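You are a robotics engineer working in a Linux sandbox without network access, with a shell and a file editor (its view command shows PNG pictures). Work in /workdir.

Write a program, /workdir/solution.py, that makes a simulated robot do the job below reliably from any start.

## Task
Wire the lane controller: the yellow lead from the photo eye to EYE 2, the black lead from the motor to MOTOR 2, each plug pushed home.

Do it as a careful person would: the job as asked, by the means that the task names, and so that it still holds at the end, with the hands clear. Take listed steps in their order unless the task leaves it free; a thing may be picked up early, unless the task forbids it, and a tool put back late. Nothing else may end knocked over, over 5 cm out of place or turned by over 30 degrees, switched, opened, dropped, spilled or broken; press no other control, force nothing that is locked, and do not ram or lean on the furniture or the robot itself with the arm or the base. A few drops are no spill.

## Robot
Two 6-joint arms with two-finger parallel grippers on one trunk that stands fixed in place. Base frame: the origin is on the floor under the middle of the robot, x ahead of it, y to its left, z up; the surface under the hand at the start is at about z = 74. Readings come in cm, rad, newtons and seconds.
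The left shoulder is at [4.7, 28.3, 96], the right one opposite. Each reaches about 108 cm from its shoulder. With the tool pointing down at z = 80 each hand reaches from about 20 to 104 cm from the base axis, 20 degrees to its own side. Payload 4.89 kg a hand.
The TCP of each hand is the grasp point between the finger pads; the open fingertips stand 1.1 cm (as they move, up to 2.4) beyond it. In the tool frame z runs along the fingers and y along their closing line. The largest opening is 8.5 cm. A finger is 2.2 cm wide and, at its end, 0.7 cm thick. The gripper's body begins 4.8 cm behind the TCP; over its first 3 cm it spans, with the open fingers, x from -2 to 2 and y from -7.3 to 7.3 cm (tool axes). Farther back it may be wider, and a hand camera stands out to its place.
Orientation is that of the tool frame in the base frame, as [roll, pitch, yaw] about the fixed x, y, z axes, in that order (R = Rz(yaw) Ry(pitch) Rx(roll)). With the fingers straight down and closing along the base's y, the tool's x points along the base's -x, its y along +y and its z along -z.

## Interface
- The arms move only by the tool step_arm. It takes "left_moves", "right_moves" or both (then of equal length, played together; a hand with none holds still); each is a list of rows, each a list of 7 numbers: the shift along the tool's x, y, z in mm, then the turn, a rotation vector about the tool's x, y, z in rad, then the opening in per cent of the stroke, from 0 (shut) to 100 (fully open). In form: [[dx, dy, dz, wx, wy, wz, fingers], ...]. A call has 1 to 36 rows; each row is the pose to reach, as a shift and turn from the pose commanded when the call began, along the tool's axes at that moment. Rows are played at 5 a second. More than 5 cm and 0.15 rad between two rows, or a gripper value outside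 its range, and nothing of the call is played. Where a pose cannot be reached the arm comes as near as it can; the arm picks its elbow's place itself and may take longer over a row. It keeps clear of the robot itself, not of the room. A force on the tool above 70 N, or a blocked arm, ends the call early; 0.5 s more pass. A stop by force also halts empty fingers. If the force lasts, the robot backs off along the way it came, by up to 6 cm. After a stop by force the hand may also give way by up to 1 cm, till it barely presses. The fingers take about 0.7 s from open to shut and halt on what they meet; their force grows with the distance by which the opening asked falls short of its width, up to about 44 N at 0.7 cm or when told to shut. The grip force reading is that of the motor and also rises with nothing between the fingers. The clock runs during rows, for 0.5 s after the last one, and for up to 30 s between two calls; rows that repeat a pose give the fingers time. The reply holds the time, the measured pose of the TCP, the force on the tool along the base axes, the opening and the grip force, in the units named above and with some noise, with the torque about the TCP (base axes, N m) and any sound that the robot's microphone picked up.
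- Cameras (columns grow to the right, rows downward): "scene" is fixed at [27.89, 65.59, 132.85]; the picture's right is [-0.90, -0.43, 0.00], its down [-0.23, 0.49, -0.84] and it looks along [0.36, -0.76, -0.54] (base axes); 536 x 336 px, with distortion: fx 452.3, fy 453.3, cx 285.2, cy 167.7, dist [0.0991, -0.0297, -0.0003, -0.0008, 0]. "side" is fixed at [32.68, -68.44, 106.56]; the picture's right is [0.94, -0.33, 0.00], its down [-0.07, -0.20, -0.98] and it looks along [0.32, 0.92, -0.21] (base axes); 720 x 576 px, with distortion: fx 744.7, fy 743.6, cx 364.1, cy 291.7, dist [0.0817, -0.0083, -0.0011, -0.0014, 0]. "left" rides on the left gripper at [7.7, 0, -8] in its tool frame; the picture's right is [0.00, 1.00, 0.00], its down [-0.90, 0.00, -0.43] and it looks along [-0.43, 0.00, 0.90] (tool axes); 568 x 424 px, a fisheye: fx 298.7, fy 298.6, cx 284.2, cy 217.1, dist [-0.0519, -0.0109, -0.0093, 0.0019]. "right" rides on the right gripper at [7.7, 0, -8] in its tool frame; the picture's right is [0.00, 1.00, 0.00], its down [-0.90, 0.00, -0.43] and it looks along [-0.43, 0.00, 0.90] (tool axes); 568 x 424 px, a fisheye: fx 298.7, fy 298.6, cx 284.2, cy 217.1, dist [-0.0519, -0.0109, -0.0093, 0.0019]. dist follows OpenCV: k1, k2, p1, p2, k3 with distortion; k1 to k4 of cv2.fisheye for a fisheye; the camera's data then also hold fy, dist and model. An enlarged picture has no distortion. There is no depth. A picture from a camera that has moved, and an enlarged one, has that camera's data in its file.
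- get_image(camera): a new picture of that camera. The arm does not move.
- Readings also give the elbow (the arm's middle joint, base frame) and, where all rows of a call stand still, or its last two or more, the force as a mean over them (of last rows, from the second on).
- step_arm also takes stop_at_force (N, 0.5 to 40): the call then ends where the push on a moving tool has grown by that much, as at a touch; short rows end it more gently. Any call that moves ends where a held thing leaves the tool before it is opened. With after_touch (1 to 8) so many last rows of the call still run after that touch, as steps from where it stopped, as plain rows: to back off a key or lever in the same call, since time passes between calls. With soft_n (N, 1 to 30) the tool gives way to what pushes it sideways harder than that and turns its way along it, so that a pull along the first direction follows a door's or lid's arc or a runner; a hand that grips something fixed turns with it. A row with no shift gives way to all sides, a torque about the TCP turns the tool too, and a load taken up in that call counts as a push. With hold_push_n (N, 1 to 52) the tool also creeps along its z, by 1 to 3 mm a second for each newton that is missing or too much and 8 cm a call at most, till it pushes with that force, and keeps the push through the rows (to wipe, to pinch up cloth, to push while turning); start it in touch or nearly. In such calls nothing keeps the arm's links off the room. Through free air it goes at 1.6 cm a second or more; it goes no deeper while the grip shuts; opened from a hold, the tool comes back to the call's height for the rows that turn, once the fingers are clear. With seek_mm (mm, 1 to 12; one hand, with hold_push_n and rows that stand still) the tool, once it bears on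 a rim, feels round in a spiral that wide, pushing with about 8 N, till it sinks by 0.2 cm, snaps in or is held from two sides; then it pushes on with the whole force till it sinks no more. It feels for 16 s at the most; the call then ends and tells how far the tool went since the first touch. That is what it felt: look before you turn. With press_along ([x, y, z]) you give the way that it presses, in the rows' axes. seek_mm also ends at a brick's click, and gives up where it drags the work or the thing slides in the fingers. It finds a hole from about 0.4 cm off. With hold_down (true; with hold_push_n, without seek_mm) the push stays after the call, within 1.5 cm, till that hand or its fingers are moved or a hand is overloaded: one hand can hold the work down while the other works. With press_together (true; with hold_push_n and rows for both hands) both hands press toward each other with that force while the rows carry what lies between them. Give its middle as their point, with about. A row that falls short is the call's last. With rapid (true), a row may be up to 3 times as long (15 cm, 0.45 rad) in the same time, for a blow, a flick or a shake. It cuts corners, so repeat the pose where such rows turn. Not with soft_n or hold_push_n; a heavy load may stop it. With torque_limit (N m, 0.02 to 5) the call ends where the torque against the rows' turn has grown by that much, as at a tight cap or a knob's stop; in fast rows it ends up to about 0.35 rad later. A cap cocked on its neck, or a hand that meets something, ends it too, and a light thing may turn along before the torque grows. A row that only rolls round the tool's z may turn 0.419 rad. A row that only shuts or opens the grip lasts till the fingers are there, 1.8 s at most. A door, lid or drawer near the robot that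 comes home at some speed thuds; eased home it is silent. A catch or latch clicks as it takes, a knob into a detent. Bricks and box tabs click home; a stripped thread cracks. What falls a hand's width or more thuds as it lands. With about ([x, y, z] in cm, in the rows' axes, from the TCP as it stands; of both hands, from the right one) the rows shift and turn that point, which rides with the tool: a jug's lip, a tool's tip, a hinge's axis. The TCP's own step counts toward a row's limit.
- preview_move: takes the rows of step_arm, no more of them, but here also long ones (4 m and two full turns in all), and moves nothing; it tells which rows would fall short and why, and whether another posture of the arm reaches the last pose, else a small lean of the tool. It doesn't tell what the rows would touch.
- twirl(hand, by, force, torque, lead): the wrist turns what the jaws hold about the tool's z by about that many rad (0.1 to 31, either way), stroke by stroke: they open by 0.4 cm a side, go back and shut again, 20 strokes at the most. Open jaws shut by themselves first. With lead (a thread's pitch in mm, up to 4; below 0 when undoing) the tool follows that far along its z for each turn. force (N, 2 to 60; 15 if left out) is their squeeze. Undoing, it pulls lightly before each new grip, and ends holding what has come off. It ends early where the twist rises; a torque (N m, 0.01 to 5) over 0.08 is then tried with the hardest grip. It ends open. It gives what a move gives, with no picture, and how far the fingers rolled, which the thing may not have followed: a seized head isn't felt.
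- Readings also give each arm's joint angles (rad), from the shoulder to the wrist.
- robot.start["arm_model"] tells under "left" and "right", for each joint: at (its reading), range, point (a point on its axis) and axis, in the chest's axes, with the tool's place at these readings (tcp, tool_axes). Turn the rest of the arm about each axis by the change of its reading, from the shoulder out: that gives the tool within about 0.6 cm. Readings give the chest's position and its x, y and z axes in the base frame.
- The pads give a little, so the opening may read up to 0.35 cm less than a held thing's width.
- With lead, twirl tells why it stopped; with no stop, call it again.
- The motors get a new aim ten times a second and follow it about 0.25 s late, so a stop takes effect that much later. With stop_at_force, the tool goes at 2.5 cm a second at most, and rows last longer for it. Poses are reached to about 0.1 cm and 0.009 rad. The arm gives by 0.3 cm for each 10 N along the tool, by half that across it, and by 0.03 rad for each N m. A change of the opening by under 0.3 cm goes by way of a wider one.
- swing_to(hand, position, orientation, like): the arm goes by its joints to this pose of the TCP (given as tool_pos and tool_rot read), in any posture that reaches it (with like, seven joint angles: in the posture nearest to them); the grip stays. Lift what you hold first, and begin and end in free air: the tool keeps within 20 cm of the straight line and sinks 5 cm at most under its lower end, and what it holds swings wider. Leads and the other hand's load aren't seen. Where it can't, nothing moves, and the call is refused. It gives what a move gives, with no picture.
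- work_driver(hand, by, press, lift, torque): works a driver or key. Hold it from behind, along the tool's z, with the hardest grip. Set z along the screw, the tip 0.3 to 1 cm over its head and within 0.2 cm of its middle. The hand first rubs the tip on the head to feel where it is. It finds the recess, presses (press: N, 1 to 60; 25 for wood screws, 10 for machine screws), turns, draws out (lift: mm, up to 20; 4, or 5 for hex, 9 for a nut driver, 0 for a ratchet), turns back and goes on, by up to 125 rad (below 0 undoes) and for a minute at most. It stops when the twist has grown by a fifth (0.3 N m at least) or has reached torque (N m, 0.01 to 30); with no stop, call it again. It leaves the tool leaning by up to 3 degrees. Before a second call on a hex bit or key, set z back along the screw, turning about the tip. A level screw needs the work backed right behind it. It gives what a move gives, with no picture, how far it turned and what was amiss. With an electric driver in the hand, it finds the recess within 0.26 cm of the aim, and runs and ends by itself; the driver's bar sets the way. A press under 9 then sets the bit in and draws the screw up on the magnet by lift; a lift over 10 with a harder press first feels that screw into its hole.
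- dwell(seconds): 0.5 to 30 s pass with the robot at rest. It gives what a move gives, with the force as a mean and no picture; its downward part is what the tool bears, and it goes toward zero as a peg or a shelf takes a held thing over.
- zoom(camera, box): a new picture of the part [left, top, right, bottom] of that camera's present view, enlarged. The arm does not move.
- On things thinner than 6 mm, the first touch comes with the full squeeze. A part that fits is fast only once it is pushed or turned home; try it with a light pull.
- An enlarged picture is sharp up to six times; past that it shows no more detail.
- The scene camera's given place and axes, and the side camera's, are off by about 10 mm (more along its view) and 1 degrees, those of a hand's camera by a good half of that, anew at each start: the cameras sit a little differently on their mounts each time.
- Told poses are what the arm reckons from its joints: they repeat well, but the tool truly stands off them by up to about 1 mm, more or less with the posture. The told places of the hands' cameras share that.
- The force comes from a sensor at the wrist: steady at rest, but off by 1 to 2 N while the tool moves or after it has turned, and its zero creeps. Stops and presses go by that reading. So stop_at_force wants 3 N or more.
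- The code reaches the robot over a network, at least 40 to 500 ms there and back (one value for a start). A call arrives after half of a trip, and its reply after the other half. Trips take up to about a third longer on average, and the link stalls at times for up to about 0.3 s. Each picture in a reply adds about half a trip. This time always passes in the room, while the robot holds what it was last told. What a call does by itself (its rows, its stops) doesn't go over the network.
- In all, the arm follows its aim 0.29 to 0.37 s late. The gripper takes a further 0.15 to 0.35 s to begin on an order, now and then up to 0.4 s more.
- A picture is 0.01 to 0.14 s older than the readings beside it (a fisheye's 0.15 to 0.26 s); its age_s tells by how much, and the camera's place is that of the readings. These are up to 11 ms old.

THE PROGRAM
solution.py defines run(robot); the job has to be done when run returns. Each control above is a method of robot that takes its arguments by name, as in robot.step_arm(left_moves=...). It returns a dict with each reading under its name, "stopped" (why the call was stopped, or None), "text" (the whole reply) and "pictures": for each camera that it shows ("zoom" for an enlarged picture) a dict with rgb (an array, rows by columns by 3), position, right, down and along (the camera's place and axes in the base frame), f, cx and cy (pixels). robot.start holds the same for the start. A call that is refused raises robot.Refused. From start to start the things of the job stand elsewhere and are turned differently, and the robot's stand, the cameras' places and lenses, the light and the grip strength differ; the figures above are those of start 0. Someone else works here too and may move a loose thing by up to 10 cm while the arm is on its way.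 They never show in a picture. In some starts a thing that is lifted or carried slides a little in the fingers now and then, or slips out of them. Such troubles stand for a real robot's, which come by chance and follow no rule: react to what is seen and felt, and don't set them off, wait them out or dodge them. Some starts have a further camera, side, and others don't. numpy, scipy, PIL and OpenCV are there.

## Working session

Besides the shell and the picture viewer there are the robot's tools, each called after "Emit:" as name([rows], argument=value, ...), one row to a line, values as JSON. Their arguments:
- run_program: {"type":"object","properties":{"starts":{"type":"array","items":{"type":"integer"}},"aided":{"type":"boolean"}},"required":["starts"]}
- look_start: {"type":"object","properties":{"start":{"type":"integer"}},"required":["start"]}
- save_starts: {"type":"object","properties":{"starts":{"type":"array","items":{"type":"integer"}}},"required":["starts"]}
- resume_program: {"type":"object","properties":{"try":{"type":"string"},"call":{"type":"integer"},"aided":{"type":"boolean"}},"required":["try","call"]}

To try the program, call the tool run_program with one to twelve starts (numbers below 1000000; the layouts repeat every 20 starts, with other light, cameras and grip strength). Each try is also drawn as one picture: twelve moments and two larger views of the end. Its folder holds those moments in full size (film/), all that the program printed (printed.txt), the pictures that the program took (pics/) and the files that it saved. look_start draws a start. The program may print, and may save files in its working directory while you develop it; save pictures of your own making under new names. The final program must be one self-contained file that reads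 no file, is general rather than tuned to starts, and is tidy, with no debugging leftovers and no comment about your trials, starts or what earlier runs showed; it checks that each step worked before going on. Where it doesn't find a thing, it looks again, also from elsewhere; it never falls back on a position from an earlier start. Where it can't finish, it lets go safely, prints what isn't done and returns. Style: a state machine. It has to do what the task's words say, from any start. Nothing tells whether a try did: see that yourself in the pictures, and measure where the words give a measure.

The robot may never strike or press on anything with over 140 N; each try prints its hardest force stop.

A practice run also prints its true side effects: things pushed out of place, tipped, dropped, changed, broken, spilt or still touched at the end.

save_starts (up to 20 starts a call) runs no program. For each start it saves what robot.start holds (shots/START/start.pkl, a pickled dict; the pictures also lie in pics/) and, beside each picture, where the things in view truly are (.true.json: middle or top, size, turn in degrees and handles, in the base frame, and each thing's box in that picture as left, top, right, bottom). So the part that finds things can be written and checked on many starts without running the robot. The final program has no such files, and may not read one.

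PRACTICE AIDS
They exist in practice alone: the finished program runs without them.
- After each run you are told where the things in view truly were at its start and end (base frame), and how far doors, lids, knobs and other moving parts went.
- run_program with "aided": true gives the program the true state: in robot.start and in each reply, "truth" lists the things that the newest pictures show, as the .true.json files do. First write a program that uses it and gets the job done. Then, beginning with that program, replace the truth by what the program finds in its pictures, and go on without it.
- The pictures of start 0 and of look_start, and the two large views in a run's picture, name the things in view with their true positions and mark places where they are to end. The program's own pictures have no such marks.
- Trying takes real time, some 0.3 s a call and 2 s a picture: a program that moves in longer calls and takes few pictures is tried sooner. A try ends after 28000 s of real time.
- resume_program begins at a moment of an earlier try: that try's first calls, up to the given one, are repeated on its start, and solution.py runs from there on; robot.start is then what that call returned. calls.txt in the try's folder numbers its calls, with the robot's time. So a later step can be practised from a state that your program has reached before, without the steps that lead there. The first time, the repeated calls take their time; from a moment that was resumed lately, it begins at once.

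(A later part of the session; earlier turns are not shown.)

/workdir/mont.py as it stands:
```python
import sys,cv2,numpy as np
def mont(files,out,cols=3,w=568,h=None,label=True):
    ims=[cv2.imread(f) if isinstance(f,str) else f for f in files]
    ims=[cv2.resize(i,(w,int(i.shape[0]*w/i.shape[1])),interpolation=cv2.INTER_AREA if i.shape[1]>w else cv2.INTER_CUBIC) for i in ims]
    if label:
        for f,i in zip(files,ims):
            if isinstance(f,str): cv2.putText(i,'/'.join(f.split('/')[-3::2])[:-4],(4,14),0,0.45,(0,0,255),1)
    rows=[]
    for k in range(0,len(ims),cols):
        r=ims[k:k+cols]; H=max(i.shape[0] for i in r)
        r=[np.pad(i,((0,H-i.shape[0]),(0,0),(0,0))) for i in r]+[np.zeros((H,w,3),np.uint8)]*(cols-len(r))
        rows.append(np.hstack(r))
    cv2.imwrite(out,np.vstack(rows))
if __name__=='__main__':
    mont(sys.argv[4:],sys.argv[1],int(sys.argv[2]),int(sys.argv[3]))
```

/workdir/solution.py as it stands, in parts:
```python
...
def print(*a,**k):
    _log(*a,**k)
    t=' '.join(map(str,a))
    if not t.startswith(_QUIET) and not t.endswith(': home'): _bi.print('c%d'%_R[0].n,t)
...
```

Emit:
run_program(starts=[8000,8001,8002,8003,8004,8005,8006,8007,8008,8009,8010,8011])

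```text
start 8000: the program ran to its end; ended at 248 s after 139 calls; force stops 0; side effects: none; picture: runs/032_start8000/film.png
truly, at the start (base frame, cm): yellow lead middle [50.9, 19.0, 74.3]; yellow plug middle [63.5, 21.1, 74.8], turned -119.0 degrees; yellow plug middle [55.6, 7.1, 74.8], turned -119.0 degrees; black lead middle [57.8, -9.1, 74.3]; black plug middle [67.7, -18.1, 74.8], turned -90.0 degrees; black plug middle [67.7, -0.1, 74.8], turned -90.0 degrees
truly, at the end (base frame, cm): yellow lead middle [63.4, 18.7, 76.5]; yellow plug middle [72.5, 29.0, 78.0], turned -90.0 degrees; yellow plug middle [72.5, 8.5, 78.0], turned -90.0 degrees; black lead middle [62.5, -12.0, 76.0]; black plug middle [72.4, -20.0, 78.0], turned -90.0 degrees; black plug middle [72.4, -3.8, 78.0], turned -90.0 degrees

start 8001: the program ran to its end; ended at 229 s after 139 calls; force stops 0; side effects: none; picture: runs/032_start8001/film.png
truly, at the start (base frame, cm): yellow lead middle [56.3, 14.0, 74.3]; yellow plug middle [63.9, 24.3, 74.8], turned -75.0 degrees; yellow plug middle [68.0, 8.8, 74.8], turned -75.0 degrees; black lead middle [55.5, -10.3, 74.3]; black plug middle [68.5, -13.3, 74.8], turned -61.0 degrees; black plug middle [59.9, 2.4, 74.8], turned -61.0 degrees
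truly, at the end (base frame, cm): yellow lead middle [63.4, 18.7, 76.4]; yellow plug middle [72.5, 29.0, 78.0], turned -90.0 degrees; yellow plug middle [72.5, 8.5, 78.0], turned -90.0 degrees; black lead middle [62.5, -11.9, 76.0]; black plug middle [72.4, -20.0, 78.0], turned -90.0 degrees; black plug middle [72.4, -3.8, 78.0], turned -90.0 degrees

start 8002: the program ran to its end; ended at 241 s after 150 calls; force stops 0; side effects: none; picture: runs/032_start8002/film.png
truly, at the start (base frame, cm): yellow lead middle [62.4, 13.3, 74.3]; yellow plug middle [74.1, 18.3, 74.8], turned -106.0 degrees; yellow plug middle [69.8, 2.9, 74.8], turned -106.0 degrees; black lead middle [72.3, -13.9, 74.3]; black plug middle [85.1, -18.1, 74.8], turned -66.0 degrees; black plug middle [77.8, -1.6, 74.8], turned -66.0 degrees
truly, at the end (base frame, cm): yellow lead middle [73.4, 13.7, 76.5]; yellow plug middle [82.5, 24.0, 78.0], turned -90.0 degrees; yellow plug middle [82.5, 3.5, 78.0], turned -90.0 degrees; black lead middle [72.5, -16.9, 76.0]; black plug middle [82.4, -25.0, 78.0], turned -90.0 degrees; black plug middle [82.4, -8.8, 78.0], turned -90.0 degrees
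c90 drawing the black lead into the open
c92 stopped: stopped in row 21 (right hand): the force on the tool changed by as much as was asked; the commanded

start 8003: the program ran to its end; ended at 234 s after 139 calls; force stops 0; side effects: none; picture: runs/032_start8003/film.png
truly, at the start (base frame, cm): yellow lead middle [55.7, 14.9, 74.3]; yellow plug middle [65.6, 23.0, 74.8], turned -90.0 degrees; yellow plug middle [65.7, 7.0, 74.8], turned -90.0 degrees; black lead middle [63.4, -11.5, 74.3]; black plug middle [75.0, -18.1, 74.8], turned -77.0 degrees; black plug middle [71.0, -0.5, 74.8], turned -77.0 degrees
truly, at the end (base frame, cm): yellow lead middle [73.4, 23.7, 76.4]; yellow plug middle [82.5, 34.0, 78.0], turned -90.0 degrees; yellow plug middle [82.5, 13.5, 78.0], turned -90.0 degrees; black lead middle [72.5, -6.9, 76.0]; black plug middle [82.4, -15.0, 78.0], turned -90.0 degrees; black plug middle [82.4, 1.2, 78.0], turned -90.0 degrees

start 8004: the program ran to its end; ended at 215 s after 141 calls; force stops 0; side effects: none; picture: runs/032_start8004/film.png
truly, at the start (base frame, cm): yellow lead middle [52.3, 24.7, 74.3]; yellow plug middle [63.0, 31.6, 74.8], turned -96.0 degrees; yellow plug middle [61.3, 15.7, 74.8], turned -96.0 degrees; black lead middle [57.0, -5.1, 74.3]; black plug middle [70.2, -7.8, 74.8], turned -59.0 degrees; black plug middle [61.0, 7.7, 74.8], turned -59.0 degrees
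truly, at the end (base frame, cm): yellow lead middle [63.4, 23.7, 76.3]; yellow plug middle [72.5, 34.0, 78.0], turned -90.0 degrees; yellow plug middle [72.5, 13.5, 78.0], turned -90.0 degrees; black lead middle [62.5, -6.9, 76.0]; black plug middle [72.4, -15.0, 78.0], turned -90.0 degrees; black plug middle [72.4, 1.2, 78.0], turned -90.0 degrees

start 8005: the program ran to its end; ended at 216 s after 139 calls; force stops 0; side effects: none; picture: runs/032_start8005/film.png
truly, at the start (base frame, cm): yellow lead middle [58.8, 9.2, 74.3]; yellow plug middle [68.0, 18.1, 74.8], turned -85.0 degrees; yellow plug middle [69.4, 2.1, 74.8], turned -85.0 degrees; black lead middle [62.6, -18.3, 74.3]; black plug middle [73.7, -25.7, 74.8], turned -82.0 degrees; black plug middle [71.2, -7.9, 74.8], turned -82.0 degrees
truly, at the end (base frame, cm): yellow lead middle [68.4, 8.7, 76.5]; yellow plug middle [77.5, 19.0, 78.0], turned -90.0 degrees; yellow plug middle [77.5, -1.5, 78.0], turned -90.0 degrees; black lead middle [67.5, -22.0, 76.0]; black plug middle [77.4, -30.0, 78.0], turned -90.0 degrees; black plug middle [77.4, -13.8, 78.0], turned -90.0 degrees

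start 8006: the program ran to its end; ended at 230 s after 139 calls; force stops 0; side effects: none; picture: runs/032_start8006/film.png
truly, at the start (base frame, cm): yellow lead middle [57.7, 15.5, 74.3]; yellow plug middle [68.4, 22.4, 74.8], turned -96.0 degrees; yellow plug middle [66.7, 6.5, 74.8], turned -96.0 degrees; black lead middle [52.2, -9.3, 74.3]; black plug middle [64.8, -13.7, 74.8], turned -67.0 degrees; black plug middle [57.9, 2.9, 74.8], turned -67.0 degrees
truly, at the end (base frame, cm): yellow lead middle [63.4, 18.7, 76.5]; yellow plug middle [72.5, 29.0, 78.0], turned -90.0 degrees; yellow plug middle [72.5, 8.5, 78.0], turned -90.0 degrees; black lead middle [62.5, -11.9, 76.0]; black plug middle [72.4, -20.0, 78.0], turned -90.0 degrees; black plug middle [72.4, -3.8, 78.0], turned -90.0 degrees

start 8007: the program ran to its end; ended at 248 s after 140 calls; force stops 0; side effects: none; picture: runs/032_start8007/film.png
truly, at the start (base frame, cm): yellow lead middle [47.6, 0.0, 74.5]; yellow plug middle [57.3, 8.1, 74.8], turned -89.0 degrees; yellow plug middle [57.7, -7.9, 74.8], turned -89.0 degrees; black lead middle [52.2, -11.0, 74.3]; black plug middle [60.6, -21.4, 74.8], turned -99.0 degrees; black plug middle [63.4, -3.7, 74.8], turned -99.0 degrees
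truly, at the end (base frame, cm): yellow lead middle [63.4, 8.7, 76.3]; yellow plug middle [72.5, 19.0, 78.0], turned -90.0 degrees; yellow plug middle [72.5, -1.5, 78.0], turned -90.0 degrees; black lead middle [62.5, -21.9, 76.0]; black plug middle [72.4, -30.0, 78.0], turned -90.0 degrees; black plug middle [72.4, -13.8, 78.0], turned -90.0 degrees

start 8008: the program ran to its end; ended at 266 s after 166 calls; force stops 0; side effects: none; picture: runs/032_start8008/film.png
truly, at the start (base frame, cm): yellow lead middle [64.0, 15.7, 74.3]; yellow plug middle [76.6, 18.2, 74.8], turned -118.0 degrees; yellow plug middle [69.1, 4.0, 74.8], turned -118.0 degrees; black lead middle [58.5, -23.0, 74.3]; black plug middle [71.9, -24.0, 74.8], turned -52.0 degrees; black plug middle [60.8, -9.8, 74.8], turned -52.0 degrees
truly, at the end (base frame, cm): yellow lead middle [68.4, 13.7, 76.5]; yellow plug middle [77.5, 24.0, 78.0], turned -90.0 degrees; yellow plug middle [77.5, 3.5, 78.0], turned -90.0 degrees; black lead middle [67.5, -16.9, 76.0]; black plug middle [77.4, -25.0, 78.0], turned -90.0 degrees; black plug middle [77.4, -8.8, 78.0], turned -90.0 degrees
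c27 drawing the yellow lead into the open
c29 stopped: stopped in row 20 (left hand): the force on the tool changed by as much as was asked; the commanded 
c46 stopped: stopped in row 4 (left hand): the held thing left the tool; the commanded pose is now the measured o
c46 the plug left the fingers
c50 no plug in the photo eye

start 8009: the program ran to its end; ended at 232 s after 139 calls; force stops 0; side effects: none; picture: runs/032_start8009/film.png
truly, at the start (base frame, cm): yellow lead middle [64.3, 7.5, 74.3]; yellow plug middle [70.4, 18.6, 74.8], turned -68.0 degrees; yellow plug middle [76.5, 3.8, 74.8], turned -68.0 degrees; black lead middle [62.5, -11.8, 74.3]; black plug middle [69.9, -23.0, 74.8], turned -105.0 degrees; black plug middle [74.4, -5.6, 74.8], turned -105.0 degrees
truly, at the end (base frame, cm): yellow lead middle [73.4, 18.7, 76.5]; yellow plug middle [82.5, 29.0, 78.0], turned -90.0 degrees; yellow plug middle [82.5, 8.5, 78.0], turned -90.0 degrees; black lead middle [72.5, -11.9, 76.0]; black plug middle [82.4, -20.0, 78.0], turned -90.0 degrees; black plug middle [82.4, -3.8, 78.0], turned -90.0 degrees

start 8010: the program ran to its end; ended at 269 s after 139 calls; force stops 0; side effects: none; picture: runs/032_start8010/film.png
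truly, at the start (base frame, cm): yellow lead middle [49.8, 14.4, 74.3]; yellow plug middle [57.6, 24.5, 74.8], turned -77.0 degrees; yellow plug middle [61.3, 9.0, 74.8], turned -76.0 degrees; black lead middle [55.4, -11.5, 74.3]; black plug middle [67.1, -18.0, 74.8], turned -77.0 degrees; black plug middle [63.1, -0.5, 74.8], turned -77.0 degrees
truly, at the end (base frame, cm): yellow lead middle [63.4, 18.7, 76.5]; yellow plug middle [72.5, 29.0, 78.0], turned -90.0 degrees; yellow plug middle [72.5, 8.5, 78.0], turned -90.0 degrees; black lead middle [62.5, -12.0, 76.0]; black plug middle [72.4, -20.0, 78.0], turned -90.0 degrees; black plug middle [72.3, -3.8, 78.0], turned -90.0 degrees

start 8011: the program ran to its end; ended at 268 s after 147 calls; force stops 0; side effects: none; picture: runs/032_start8011/film.png
truly, at the start (base frame, cm): yellow lead middle [58.7, 9.2, 74.4]; yellow plug middle [62.4, 21.4, 74.8], turned -55.0 degrees; yellow plug middle [71.3, 8.3, 74.9], turned -55.0 degrees; black lead middle [61.1, -3.6, 74.4]; black plug middle [68.5, -14.7, 74.8], turned -105.0 degrees; black plug middle [73.0, 2.6, 74.8], turned -104.0 degrees
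truly, at the end (base frame, cm): yellow lead middle [68.4, 13.6, 76.3]; yellow plug middle [77.5, 24.0, 78.0], turned -90.0 degrees; yellow plug middle [77.5, 3.5, 78.0], turned -90.0 degrees; black lead middle [67.5, -17.0, 76.0]; black plug middle [77.4, -25.0, 78.0], turned -90.0 degrees; black plug middle [77.4, -8.8, 78.0], turned -89.0 degrees
c111 drawing the black lead into the open
c113 stopped: stopped in row 20 (right hand): the force on the tool changed by as much as was asked; the commanded
```

Emit:
run_program(starts=[8012,8013,8014,8015,8016,8017,8018,8019,8022,8027,8031,8033])

```text
start 8012: the program ran to its end; ended at 210 s after 143 calls; force stops 0; side effects: none; picture: runs/033_start8012/film.png
truly, at the start (base frame, cm): yellow lead middle [55.5, 19.1, 74.3]; yellow plug middle [68.2, 20.4, 74.8], turned -123.0 degrees; yellow plug middle [59.5, 7.0, 74.8], turned -123.0 degrees; black lead middle [56.6, -16.3, 74.3]; black plug middle [64.2, -27.3, 74.8], turned -103.0 degrees; black plug middle [68.3, -9.8, 74.8], turned -103.0 degrees
truly, at the end (base frame, cm): yellow lead middle [68.4, 13.7, 76.5]; yellow plug middle [77.5, 24.0, 78.0], turned -90.0 degrees; yellow plug middle [77.5, 3.5, 78.0], turned -90.0 degrees; black lead middle [67.5, -16.9, 76.0]; black plug middle [77.4, -25.0, 78.0], turned -90.0 degrees; black plug middle [77.4, -8.8, 78.0], turned -90.0 degrees
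c36 the plug slid in the fingers on its way to the hole

start 8013: the program ran to its end; ended at 247 s after 150 calls; force stops 0; side effects: none; picture: runs/033_start8013/film.png
truly, at the start (base frame, cm): yellow lead middle [71.0, 13.2, 74.3]; yellow plug middle [82.7, 18.3, 74.8], turned -105.0 degrees; yellow plug middle [78.5, 2.9, 74.8], turned -105.0 degrees; black lead middle [63.7, -9.2, 74.3]; black plug middle [76.5, -13.2, 74.8], turned -65.0 degrees; black plug middle [69.0, 3.1, 74.8], turned -65.0 degrees
truly, at the end (base frame, cm): yellow lead middle [73.4, 13.8, 76.4]; yellow plug middle [82.5, 24.0, 78.0], turned -90.0 degrees; yellow plug middle [82.5, 3.5, 78.0], turned -90.0 degrees; black lead middle [72.5, -16.9, 76.0]; black plug middle [82.4, -25.0, 78.0], turned -90.0 degrees; black plug middle [82.4, -8.8, 78.0], turned -90.0 degrees
c27 drawing the yellow lead into the open
c29 stopped: stopped in row 20 (left hand): the force on the tool changed by as much as was asked; the commanded

start 8014: the program ran to its end; ended at 202 s after 139 calls; force stops 0; side effects: none; picture: runs/033_start8014/film.png
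truly, at the start (base frame, cm): yellow lead middle [52.6, 10.2, 74.3]; yellow plug middle [57.9, 21.8, 74.8], turned -63.0 degrees; yellow plug middle [65.1, 7.5, 74.8], turned -63.0 degrees; black lead middle [57.2, -10.0, 74.3]; black plug middle [64.8, -21.0, 74.8], turned -103.0 degrees; black plug middle [68.9, -3.5, 74.8], turned -103.0 degrees
truly, at the end (base frame, cm): yellow lead middle [63.4, 23.7, 76.6]; yellow plug middle [72.6, 34.0, 78.0], turned -90.0 degrees; yellow plug middle [72.5, 13.5, 78.1], turned -90.0 degrees; black lead middle [62.5, -6.9, 76.0]; black plug middle [72.4, -15.0, 78.0], turned -90.0 degrees; black plug middle [72.4, 1.2, 78.0], turned -90.0 degrees

start 8015: the program ran to its end; ended at 263 s after 141 calls; force stops 0; side effects: none; picture: runs/033_start8015/film.png
truly, at the start (base frame, cm): yellow lead middle [54.7, 16.9, 74.3]; yellow plug middle [67.0, 20.4, 74.8], turned -113.0 degrees; yellow plug middle [60.7, 5.7, 74.8], turned -113.0 degrees; black lead middle [51.9, -9.6, 74.3]; black plug middle [62.9, -17.3, 74.8], turned -83.0 degrees; black plug middle [60.7, 0.6, 74.8], turned -83.0 degrees
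truly, at the end (base frame, cm): yellow lead middle [68.4, 13.7, 76.5]; yellow plug middle [77.5, 24.0, 78.0], turned -90.0 degrees; yellow plug middle [77.5, 3.5, 78.0], turned -90.0 degrees; black lead middle [67.5, -16.9, 76.0]; black plug middle [77.4, -25.0, 78.0], turned -90.0 degrees; black plug middle [77.4, -8.8, 78.0], turned -90.0 degrees
c58 the plug slid in the fingers on its way to the hole

start 8016: the program ran to its end; ended at 220 s after 139 calls; force stops 0; side effects: none; picture: runs/033_start8016/film.png
truly, at the start (base frame, cm): yellow lead middle [59.8, 16.6, 74.3]; yellow plug middle [70.7, 23.2, 74.8], turned -97.0 degrees; yellow plug middle [68.7, 7.4, 74.8], turned -97.0 degrees; black lead middle [52.1, -10.2, 74.3]; black plug middle [61.6, -19.6, 74.8], turned -92.0 degrees; black plug middle [62.3, -1.6, 74.8], turned -92.0 degrees
truly, at the end (base frame, cm): yellow lead middle [68.4, 13.7, 76.5]; yellow plug middle [77.5, 24.0, 78.0], turned -90.0 degrees; yellow plug middle [77.5, 3.5, 78.0], turned -90.0 degrees; black lead middle [67.5, -16.9, 76.0]; black plug middle [77.4, -25.0, 78.0], turned -90.0 degrees; black plug middle [77.4, -8.8, 78.0], turned -90.0 degrees

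start 8017: the program ran to its end; ended at 241 s after 139 calls; force stops 0; side effects: none; picture: runs/033_start8017/film.png
truly, at the start (base frame, cm): yellow lead middle [49.2, 17.6, 74.3]; yellow plug middle [61.4, 21.4, 74.8], turned -112.0 degrees; yellow plug middle [55.5, 6.5, 74.8], turned -112.0 degrees; black lead middle [54.0, -4.9, 74.3]; black plug middle [61.6, -15.9, 74.8], turned -103.0 degrees; black plug middle [65.7, 1.6, 74.8], turned -103.0 degrees
truly, at the end (base frame, cm): yellow lead middle [63.4, 18.7, 76.4]; yellow plug middle [72.5, 29.0, 78.0], turned -90.0 degrees; yellow plug middle [72.5, 8.5, 78.0], turned -90.0 degrees; black lead middle [62.5, -11.9, 76.0]; black plug middle [72.4, -20.0, 78.0], turned -90.0 degrees; black plug middle [72.4, -3.8, 78.0], turned -90.0 degrees

start 8018: the program ran to its end; ended at 248 s after 148 calls; force stops 0; side effects: none; picture: runs/033_start8018/film.png
truly, at the start (base frame, cm): yellow lead middle [63.8, 27.7, 74.3]; yellow plug middle [76.4, 29.9, 74.8], turned -119.0 degrees; yellow plug middle [68.6, 15.9, 74.8], turned -119.0 degrees; black lead middle [61.3, -11.6, 74.3]; black plug middle [73.8, -16.4, 74.8], turned -69.0 degrees; black plug middle [67.3, 0.4, 74.8], turned -69.0 degrees
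truly, at the end (base frame, cm): yellow lead middle [68.4, 23.7, 76.4]; yellow plug middle [77.6, 34.0, 78.0], turned -90.0 degrees; yellow plug middle [77.5, 13.5, 78.0], turned -90.0 degrees; black lead middle [67.5, -6.9, 76.0]; black plug middle [77.4, -15.0, 78.0], turned -90.0 degrees; black plug middle [77.4, 1.2, 78.0], turned -90.0 degrees

start 8019: the program ran to its end; ended at 217 s after 139 calls; force stops 0; side effects: none; picture: runs/033_start8019/film.png
truly, at the start (base frame, cm): yellow lead middle [48.1, 11.5, 74.3]; yellow plug middle [60.8, 13.1, 74.8], turned -122.0 degrees; yellow plug middle [52.3, -0.5, 74.8], turned -122.0 degrees; black lead middle [54.7, -19.2, 74.3]; black plug middle [61.4, -30.8, 74.8], turned -108.0 degrees; black plug middle [67.0, -13.7, 74.8], turned -108.0 degrees
truly, at the end (base frame, cm): yellow lead middle [63.4, 8.7, 76.5]; yellow plug middle [72.5, 19.0, 78.0], turned -90.0 degrees; yellow plug middle [72.5, -1.5, 78.0], turned -90.0 degrees; black lead middle [62.5, -21.9, 76.0]; black plug middle [72.4, -30.0, 78.0], turned -90.0 degrees; black plug middle [72.4, -13.8, 78.0], turned -90.0 degrees

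start 8022: the program ran to its end; ended at 274 s after 150 calls; force stops 0; side effects: none; picture: runs/033_start8022/film.png
truly, at the start (base frame, cm): yellow lead middle [62.4, 13.3, 74.3]; yellow plug middle [74.1, 18.3, 74.8], turned -106.0 degrees; yellow plug middle [69.8, 2.9, 74.8], turned -106.0 degrees; black lead middle [72.3, -13.9, 74.3]; black plug middle [85.1, -18.1, 74.8], turned -66.0 degrees; black plug middle [77.8, -1.6, 74.8], turned -66.0 degrees
truly, at the end (base frame, cm): yellow lead middle [73.4, 13.7, 76.5]; yellow plug middle [82.5, 24.0, 78.0], turned -90.0 degrees; yellow plug middle [82.5, 3.5, 78.0], turned -90.0 degrees; black lead middle [72.5, -16.9, 76.0]; black plug middle [82.4, -25.0, 78.0], turned -90.0 degrees; black plug middle [82.4, -8.8, 78.0], turned -90.0 degrees
c90 drawing the black lead into the open
c92 stopped: stopped in row 20 (right hand): the force on the tool changed by as much as was asked; the commanded

start 8027: the program ran to its end; ended at 224 s after 140 calls; force stops 0; side effects: none; picture: runs/033_start8027/film.png
truly, at the start (base frame, cm): yellow lead middle [47.6, 0.0, 74.5]; yellow plug middle [57.3, 8.2, 74.8], turned -89.0 degrees; yellow plug middle [57.7, -7.9, 74.8], turned -89.0 degrees; black lead middle [52.2, -11.0, 74.3]; black plug middle [60.6, -21.4, 74.8], turned -99.0 degrees; black plug middle [63.4, -3.6, 74.8], turned -99.0 degrees
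truly, at the end (base frame, cm): yellow lead middle [63.4, 8.8, 76.3]; yellow plug middle [72.5, 19.0, 78.0], turned -90.0 degrees; yellow plug middle [72.5, -1.5, 78.0], turned -90.0 degrees; black lead middle [62.5, -21.9, 76.0]; black plug middle [72.4, -30.0, 78.0], turned -90.0 degrees; black plug middle [72.4, -13.8, 78.0], turned -90.0 degrees

start 8031: the program ran to its end; ended at 295 s after 160 calls; force stops 0; side effects: none; picture: runs/033_start8031/film.png
truly, at the start (base frame, cm): yellow lead middle [58.7, 9.2, 74.4]; yellow plug middle [62.4, 21.4, 74.8], turned -55.0 degrees; yellow plug middle [71.3, 8.3, 74.9], turned -55.0 degrees; black lead middle [61.1, -3.6, 74.4]; black plug middle [68.5, -14.7, 74.8], turned -105.0 degrees; black plug middle [73.0, 2.6, 74.8], turned -104.0 degrees
truly, at the end (base frame, cm): yellow lead middle [68.4, 13.6, 76.4]; yellow plug middle [77.5, 24.0, 78.0], turned -89.0 degrees; yellow plug middle [77.6, 3.5, 78.0], turned -90.0 degrees; black lead middle [67.5, -16.9, 76.0]; black plug middle [77.4, -25.0, 78.0], turned -90.0 degrees; black plug middle [77.4, -8.8, 78.0], turned -90.0 degrees
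c55 stopped: stopped in row 8 (left hand): the held thing left the tool; the commanded pose is now the measured o
c55 the plug left the fingers
c59 no plug in EYE 2
c65 stopped: stopped in row 2 (left hand): the force on the tool changed by as much as was asked; the commanded p
c123 drawing the black lead into the open
c125 stopped: stopped in row 19 (right hand): the force on the tool changed by as much as was asked; the commanded

start 8033: the program ran to its end; ended at 271 s after 150 calls; force stops 0; side effects: none; picture: runs/033_start8033/film.png
truly, at the start (base frame, cm): yellow lead middle [71.0, 13.2, 74.3]; yellow plug middle [82.7, 18.3, 74.8], turned -105.0 degrees; yellow plug middle [78.5, 2.9, 74.8], turned -105.0 degrees; black lead middle [63.7, -9.3, 74.3]; black plug middle [76.5, -13.2, 74.8], turned -65.0 degrees; black plug middle [69.0, 3.1, 74.8], turned -65.0 degrees
truly, at the end (base frame, cm): yellow lead middle [73.4, 13.7, 76.3]; yellow plug middle [82.5, 24.0, 78.0], turned -90.0 degrees; yellow plug middle [82.5, 3.5, 78.0], turned -90.0 degrees; black lead middle [72.5, -16.9, 76.0]; black plug middle [82.4, -25.0, 78.0], turned -90.0 degrees; black plug middle [82.4, -8.8, 78.0], turned -90.0 degrees
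c27 drawing the yellow lead into the open
c29 stopped: stopped in row 21 (left hand): the force on the tool changed by as much as was asked; the commanded
```

```bash
cd /workdir && python3 margins.py '032_*' '033_*'; echo; sed -n '/^\[find\] call 59/,/^\[carry/p' runs/033_start8031/log.txt | cut -c1-220; echo; grep -n "pushed\|stands" runs/032_start8010/log.txt | tail -8;  sed -n '/^\[find/,/^\[drag/p' runs/032_start8008/log.txt | head -8 | cut -c1-160
```

```text
('-misfit', 'black') 24 median -0.8 ['-1.40 start8019#', '-1.30 start8007#', '-1.30 start8009#', '-1.30 start8013#']
('-misfit', 'yellow') 24 median -0.8 ['-1.80 start8014#', '-1.70 start8001#', '-1.40 start8012#', '-1.40 start8019#']
('digits', '') 24 median 16 ['14.00 start8008#', '15.00 start8001#', '16.00 start8000#', '16.00 start8002#']
('fit_plug', 'black') 48 median 0.92 ['0.87 start8012#23', '0.88 start8004#21', '0.88 start8013#32', '0.90 start8000#28']
('fit_plug', 'yellow') 50 median 0.97 ['0.95 start8001#5', '0.95 start8009#5', '0.96 start8001#12', '0.96 start8004#5']
('locate_gripped', 'black') 48 median 0.83 ['0.75 start8017#29', '0.76 start8022#33', '0.79 start8001#22', '0.79 start8013#26']
('locate_gripped', 'yellow') 50 median 0.94 ['0.91 start8031#6', '0.92 start8005#6', '0.92 start8009#6', '0.92 start8010#6']
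('locate_held', 'black') 96 median 0.93 ['0.88 start8008#36', '0.89 start8004#23', '0.89 start8004#24', '0.89 start8010#31']
('locate_held', 'yellow') 101 median 0.94 ['0.79 start8002#8', '0.86 start8000#7', '0.86 start8012#10', '0.87 start8000#8']
('locate_plug', 'black') 76 median 0.74 ['0.64 start8011#24', '0.65 start8001#26', '0.65 start8010#26', '0.67 start8007#17']
('locate_plug', 'yellow') 81 median 0.97 ['0.93 start8027#3', '0.94 start8011#10', '0.96 start8000#10', '0.96 start8001#3']
('locate_seated', 'black') 48 median 0.67 ['0.63 start8000#32', '0.63 start8001#32', '0.63 start8004#32', '0.63 start8007#25']
('locate_seated', 'mixed') 73 median 0.92 ['0.62 start8012#35', '0.64 start8007#33', '0.64 start8010#33', '0.66 start8000#33']
('locate_seated', 'yellow') 50 median 0.95 ['0.00 start8008#12', '0.00 start8031#14', '0.81 start8013#20', '0.86 start8012#11']
('nsight', 'black') 24 median 11 ['11.00 start8000#', '11.00 start8001#', '11.00 start8002#', '11.00 start8003#']
('nsight', 'yellow') 24 median 11 ['11.00 start8000#', '11.00 start8001#', '11.00 start8002#', '11.00 start8003#']
push force 22 29 gap -0.28 0.09 no snap [(27, 0.09, False, '033_start8018')]
gaps [(-0.12, 'the motor', '033_start8017'), (-0.11, 'the motor', '032_start8009'), (-0.11, 'the motor', '033_start8017')] [(0.07, 'the photo eye', '033_start8014'), (0.08, 'the photo eye', '033_start8014'), (0.08, 'the photo eye', '033_start8018'), (0.1, 'the photo eye', '033_start8018'), (0.1, 'the photo eye', '033_start8018')]

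[find] call 59 t 98
   #15 locate_plug [73.57  6.14 74.83] rpy [ 0.8  0.4 -3.6] sup 0.98 (0.1s)
   #16 trace 35.5 cm [71.1  6.2 74.3] -> [75.5 25.8 74.3] (0.15s)
yellow plug for EYE 2 at [73.57  6.14 74.83], heading -4 deg
[grasp] call 62 t 101
   #17 fit_plug [73.47  6.05 74.96] rpy [ 0.3  2.8 -3.8] sup 0.96 (0.0s)
   call 65 left [72.53, 6.16, 78.05] F [-0.4  0.2  0. ] w 2.64 stopped in row 2 (left hand): the force on the tool changed by as much as was asked; the commanded pose now lies on the row's line, as far along as the tool 
   mv False [-0.36  0.07  1.  ] [-0.08 -0.01  0.06]
   #18 locate_gripped [73.5   5.99 74.98] rpy [ 1.1  2.8 -3.5] sup 0.95 d [ 0.04 -0.1   0.02] [0.8 0.  0.3] (0.2s)
[carry] call 67 t 111

57:the plug in EYE 2 stands -0.06 cm from home
89:pushed with 26 N to -0.07 cm from home, and it snapped in
93:the plug in the motor stands -0.08 cm from home
111:pushed with 25 N to -0.26 cm from home, and it snapped in
115:the plug in MOTOR 2 stands 0.02 cm from home
119:the plug in the motor stands -0.04 cm from home
123:the plug in the photo eye stands -0.02 cm from home
127:the plug in EYE 2 stands -0.05 cm from home
[find] call 23 t 28
   #1 locate_plug [76.4  18.36 74.78] rpy [ -0.1   0.4 -27.5] sup 0.98 (0.1s)
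   #2 trace 35.5 cm [74.3 19.8 74.2] -> [67.4  4.9 74.2] (0.14s)
   #3 locate_plug [68.95  4.16 74.76] rpy [  0.1   0.1 -27.7] sup 0.97 (0.1s)
   #4 trace 35.5 cm [66.7  5.3 74.2] -> [75.  19.2 74.2] (0.14s)
yellow plug for the photo eye at [76.4  18.36 74.78], heading -28 deg
[drag] call 27 t 32
[find] call 34 t 54
```

```bash
cd /workdir && python3 mont.py view/a.png 2 560 runs/033_start8031/dbg_015.jpg runs/033_start8031/dbg_016.jpg runs/033_start8031/dbg_017.jpg runs/033_start8031/dbg_018.jpg; sed -n '/^\[carry\] call 67/,/^\[measure/p' runs/033_start8031/log.txt | cut -c1-170
```

```text
[carry] call 67 t 111
[align] call 68 t 115
   #19 locate_held [68.83  3.35 78.03] rpy [-0.   0.3  0.1] sup 0.96 d [ 0.    0.01 -0.01] [0.2 0.1 0. ] (0.6s)
[insert] call 69 t 115
   #20 locate_held [75.98  3.4  78.11] rpy [-0.7 -3.3 -0.3] sup 0.91 d [ 0.01 -0.04  0.09] [-0.7 -3.6 -0.4] (0.7s)
[push] call 71 t 120
   call 74 left [76.07, 3.56, 81.08] F [-13.4   1.9   1.7] w 1.79 None []
   call 75 left [76.45, 3.57, 81.1] F [-11.3   1.    1.1] w 1.79 None ['heard: snap']
   call 76 left [76.5, 3.53, 81.11] F [-22.3   2.1   2.6] w 1.79 None []
pushed with 22 N to 0.04 cm from home, and it snapped in
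   call 77 left [76.46, 3.54, 81.1] F [-6.5 -0.5  1.4] w 1.79 None []
[check] call 79 t 138
   #21 locate_seated [77.56  3.4  78.06] rpy [-0.4 -0.3  0.3] sup 0.91 (0.1s)
the plug in EYE 2 stands 0.06 cm from home
[measure] call 82 t 144
```

View /workdir/view/a.png

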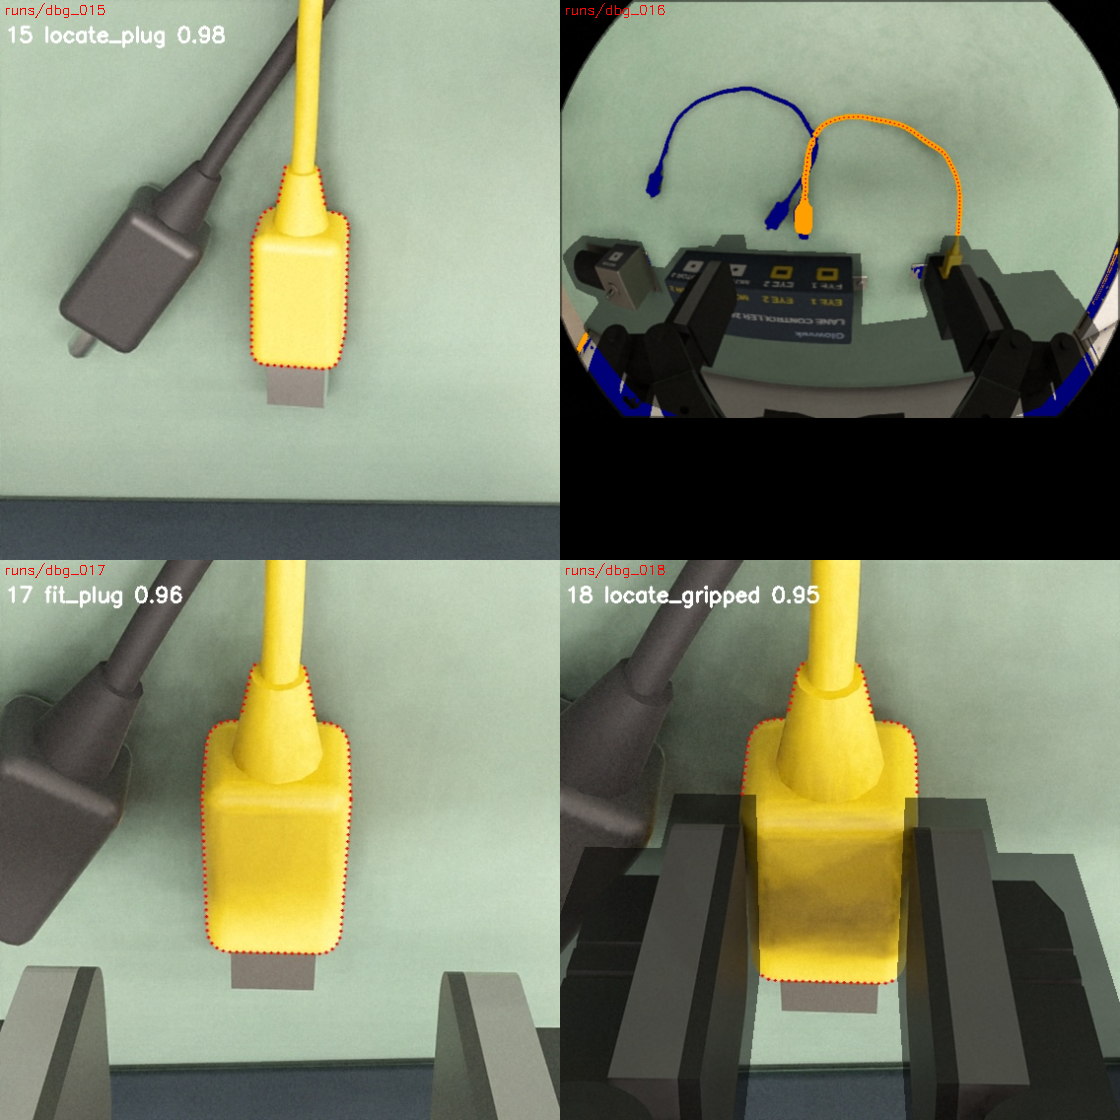

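```bash
cd /workdir && python3 - <<'EOF'
import ast,re
s=open('main.py').read(); t=ast.parse(s)
print('long',[i+1 for i,l in enumerate(s.split('\n')) if len(l)>120],'lines',s.count('\n'))
names=[n.name for n in ast.walk(t) if isinstance(n,(ast.FunctionDef,ast.ClassDef))]+[x.id for n in t.body if isinstance(n,ast.Assign) for g in n.targets for x in ast.walk(g) if isinstance(x,ast.Name)]
print('unused',[n for n in names if len(re.findall(r'\b'+n+r'\b',s))<2 and not n.startswith('__')])
for f in ast.walk(t):
    if isinstance(f,ast.FunctionDef):
        st={x.id for x in ast.walk(f) if isinstance(x,ast.Name) and isinstance(x.ctx,ast.Store)}|{a.arg for a in f.args.args}; ld={x.id for x in ast.walk(f) if isinstance(x,ast.Name) and isinstance(x.ctx,ast.Load)}
        u=st-ld-{'_','self'}
        if u: print(f.name,u)
print(re.findall(r'open\(|truth|pickle|imwrite|start \d|trial',s))
EOF
grep -n "#" main.py | grep -v -- "----" ; sed -n '/    def check/,/    # ---- states: the end/p' main.py; cp main.py solution.py; python3 -c "import solution"; md5sum main.py solution.py
```

```text
long [] lines 1234
unused []
[]
18:# The parts.  A plug's frame is in the middle of its body, x toward its tip.  A socket's frame is in
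19:# the middle of its plate, x into the hole, z up.
31:# The gripper and the way it holds a plug.
36:ARM_GIVE = 0.03  # cm for each N
215:    doubtful_gap: float = 0.08  # a plug that seems to stand out by more is pushed again
615:        black[cv2.dilate(yellow, np.ones((5, 5))) > 0] = 0  # the yellow lead's shadow
    def check(self):
        """Look at the socket: is the plug home?  What the camera cannot tell, the fingers feel."""
        socket, felt, self.felt = self.socket, self.felt, False
        self.travel(socket.seat() @ grip_for(GRIP_TILT) @ Pose([0, 0, -5.5]))
        view = self.hand.zoom(socket.seat(0.4).p, 3.8)
        self.unchecked.discard(socket)
        plug, support = locate_seated(view, self.colour, socket)
        if support > 0.45:
            gap = (socket.seat().p - plug.p) @ socket.frame.R[:, 0]
            print(f"the plug in {socket.name} stands {gap:.2f} cm from home")
            self.plug = socket.seat(gap)
            socket.plugged = gap < socket.doubtful_gap
        elif plates_near(view, socket):
            return self.vacant
        else:
            print(f"neither a plug nor the open hole is seen at {socket.name}")
            self.plug = socket.seat()
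            socket.plugged = felt
        return self.choose if socket.plugged else self.regrip

    def vacant(self):
        print(f"no plug in {self.socket.name}")
        self.socket.plugged = False
        return self.find

    def regrip(self):
        """Take hold of a plug that may be only partly in."""
        self.count_round()
        hand = self.hand
        hand.opening = 3.2
        tool = self.plug @ grip_for(GRIP_TILT)
        hand.move(tool @ Pose([0, 0, -4]), tool, stop_at_force=6)
        hand.set_fingers(0)
        if not self.holding():
            self.let_go()
            return self.vacant
        self.held = hand.pose().inv() @ self.plug
        self.felt, self.socket.doubtful_gap = True, 0.25
        return self.push

    # ---- states: the end
1cc6390fcfb06118a98fdcf1c1886075  main.py
1cc6390fcfb06118a98fdcf1c1886075  solution.py
```

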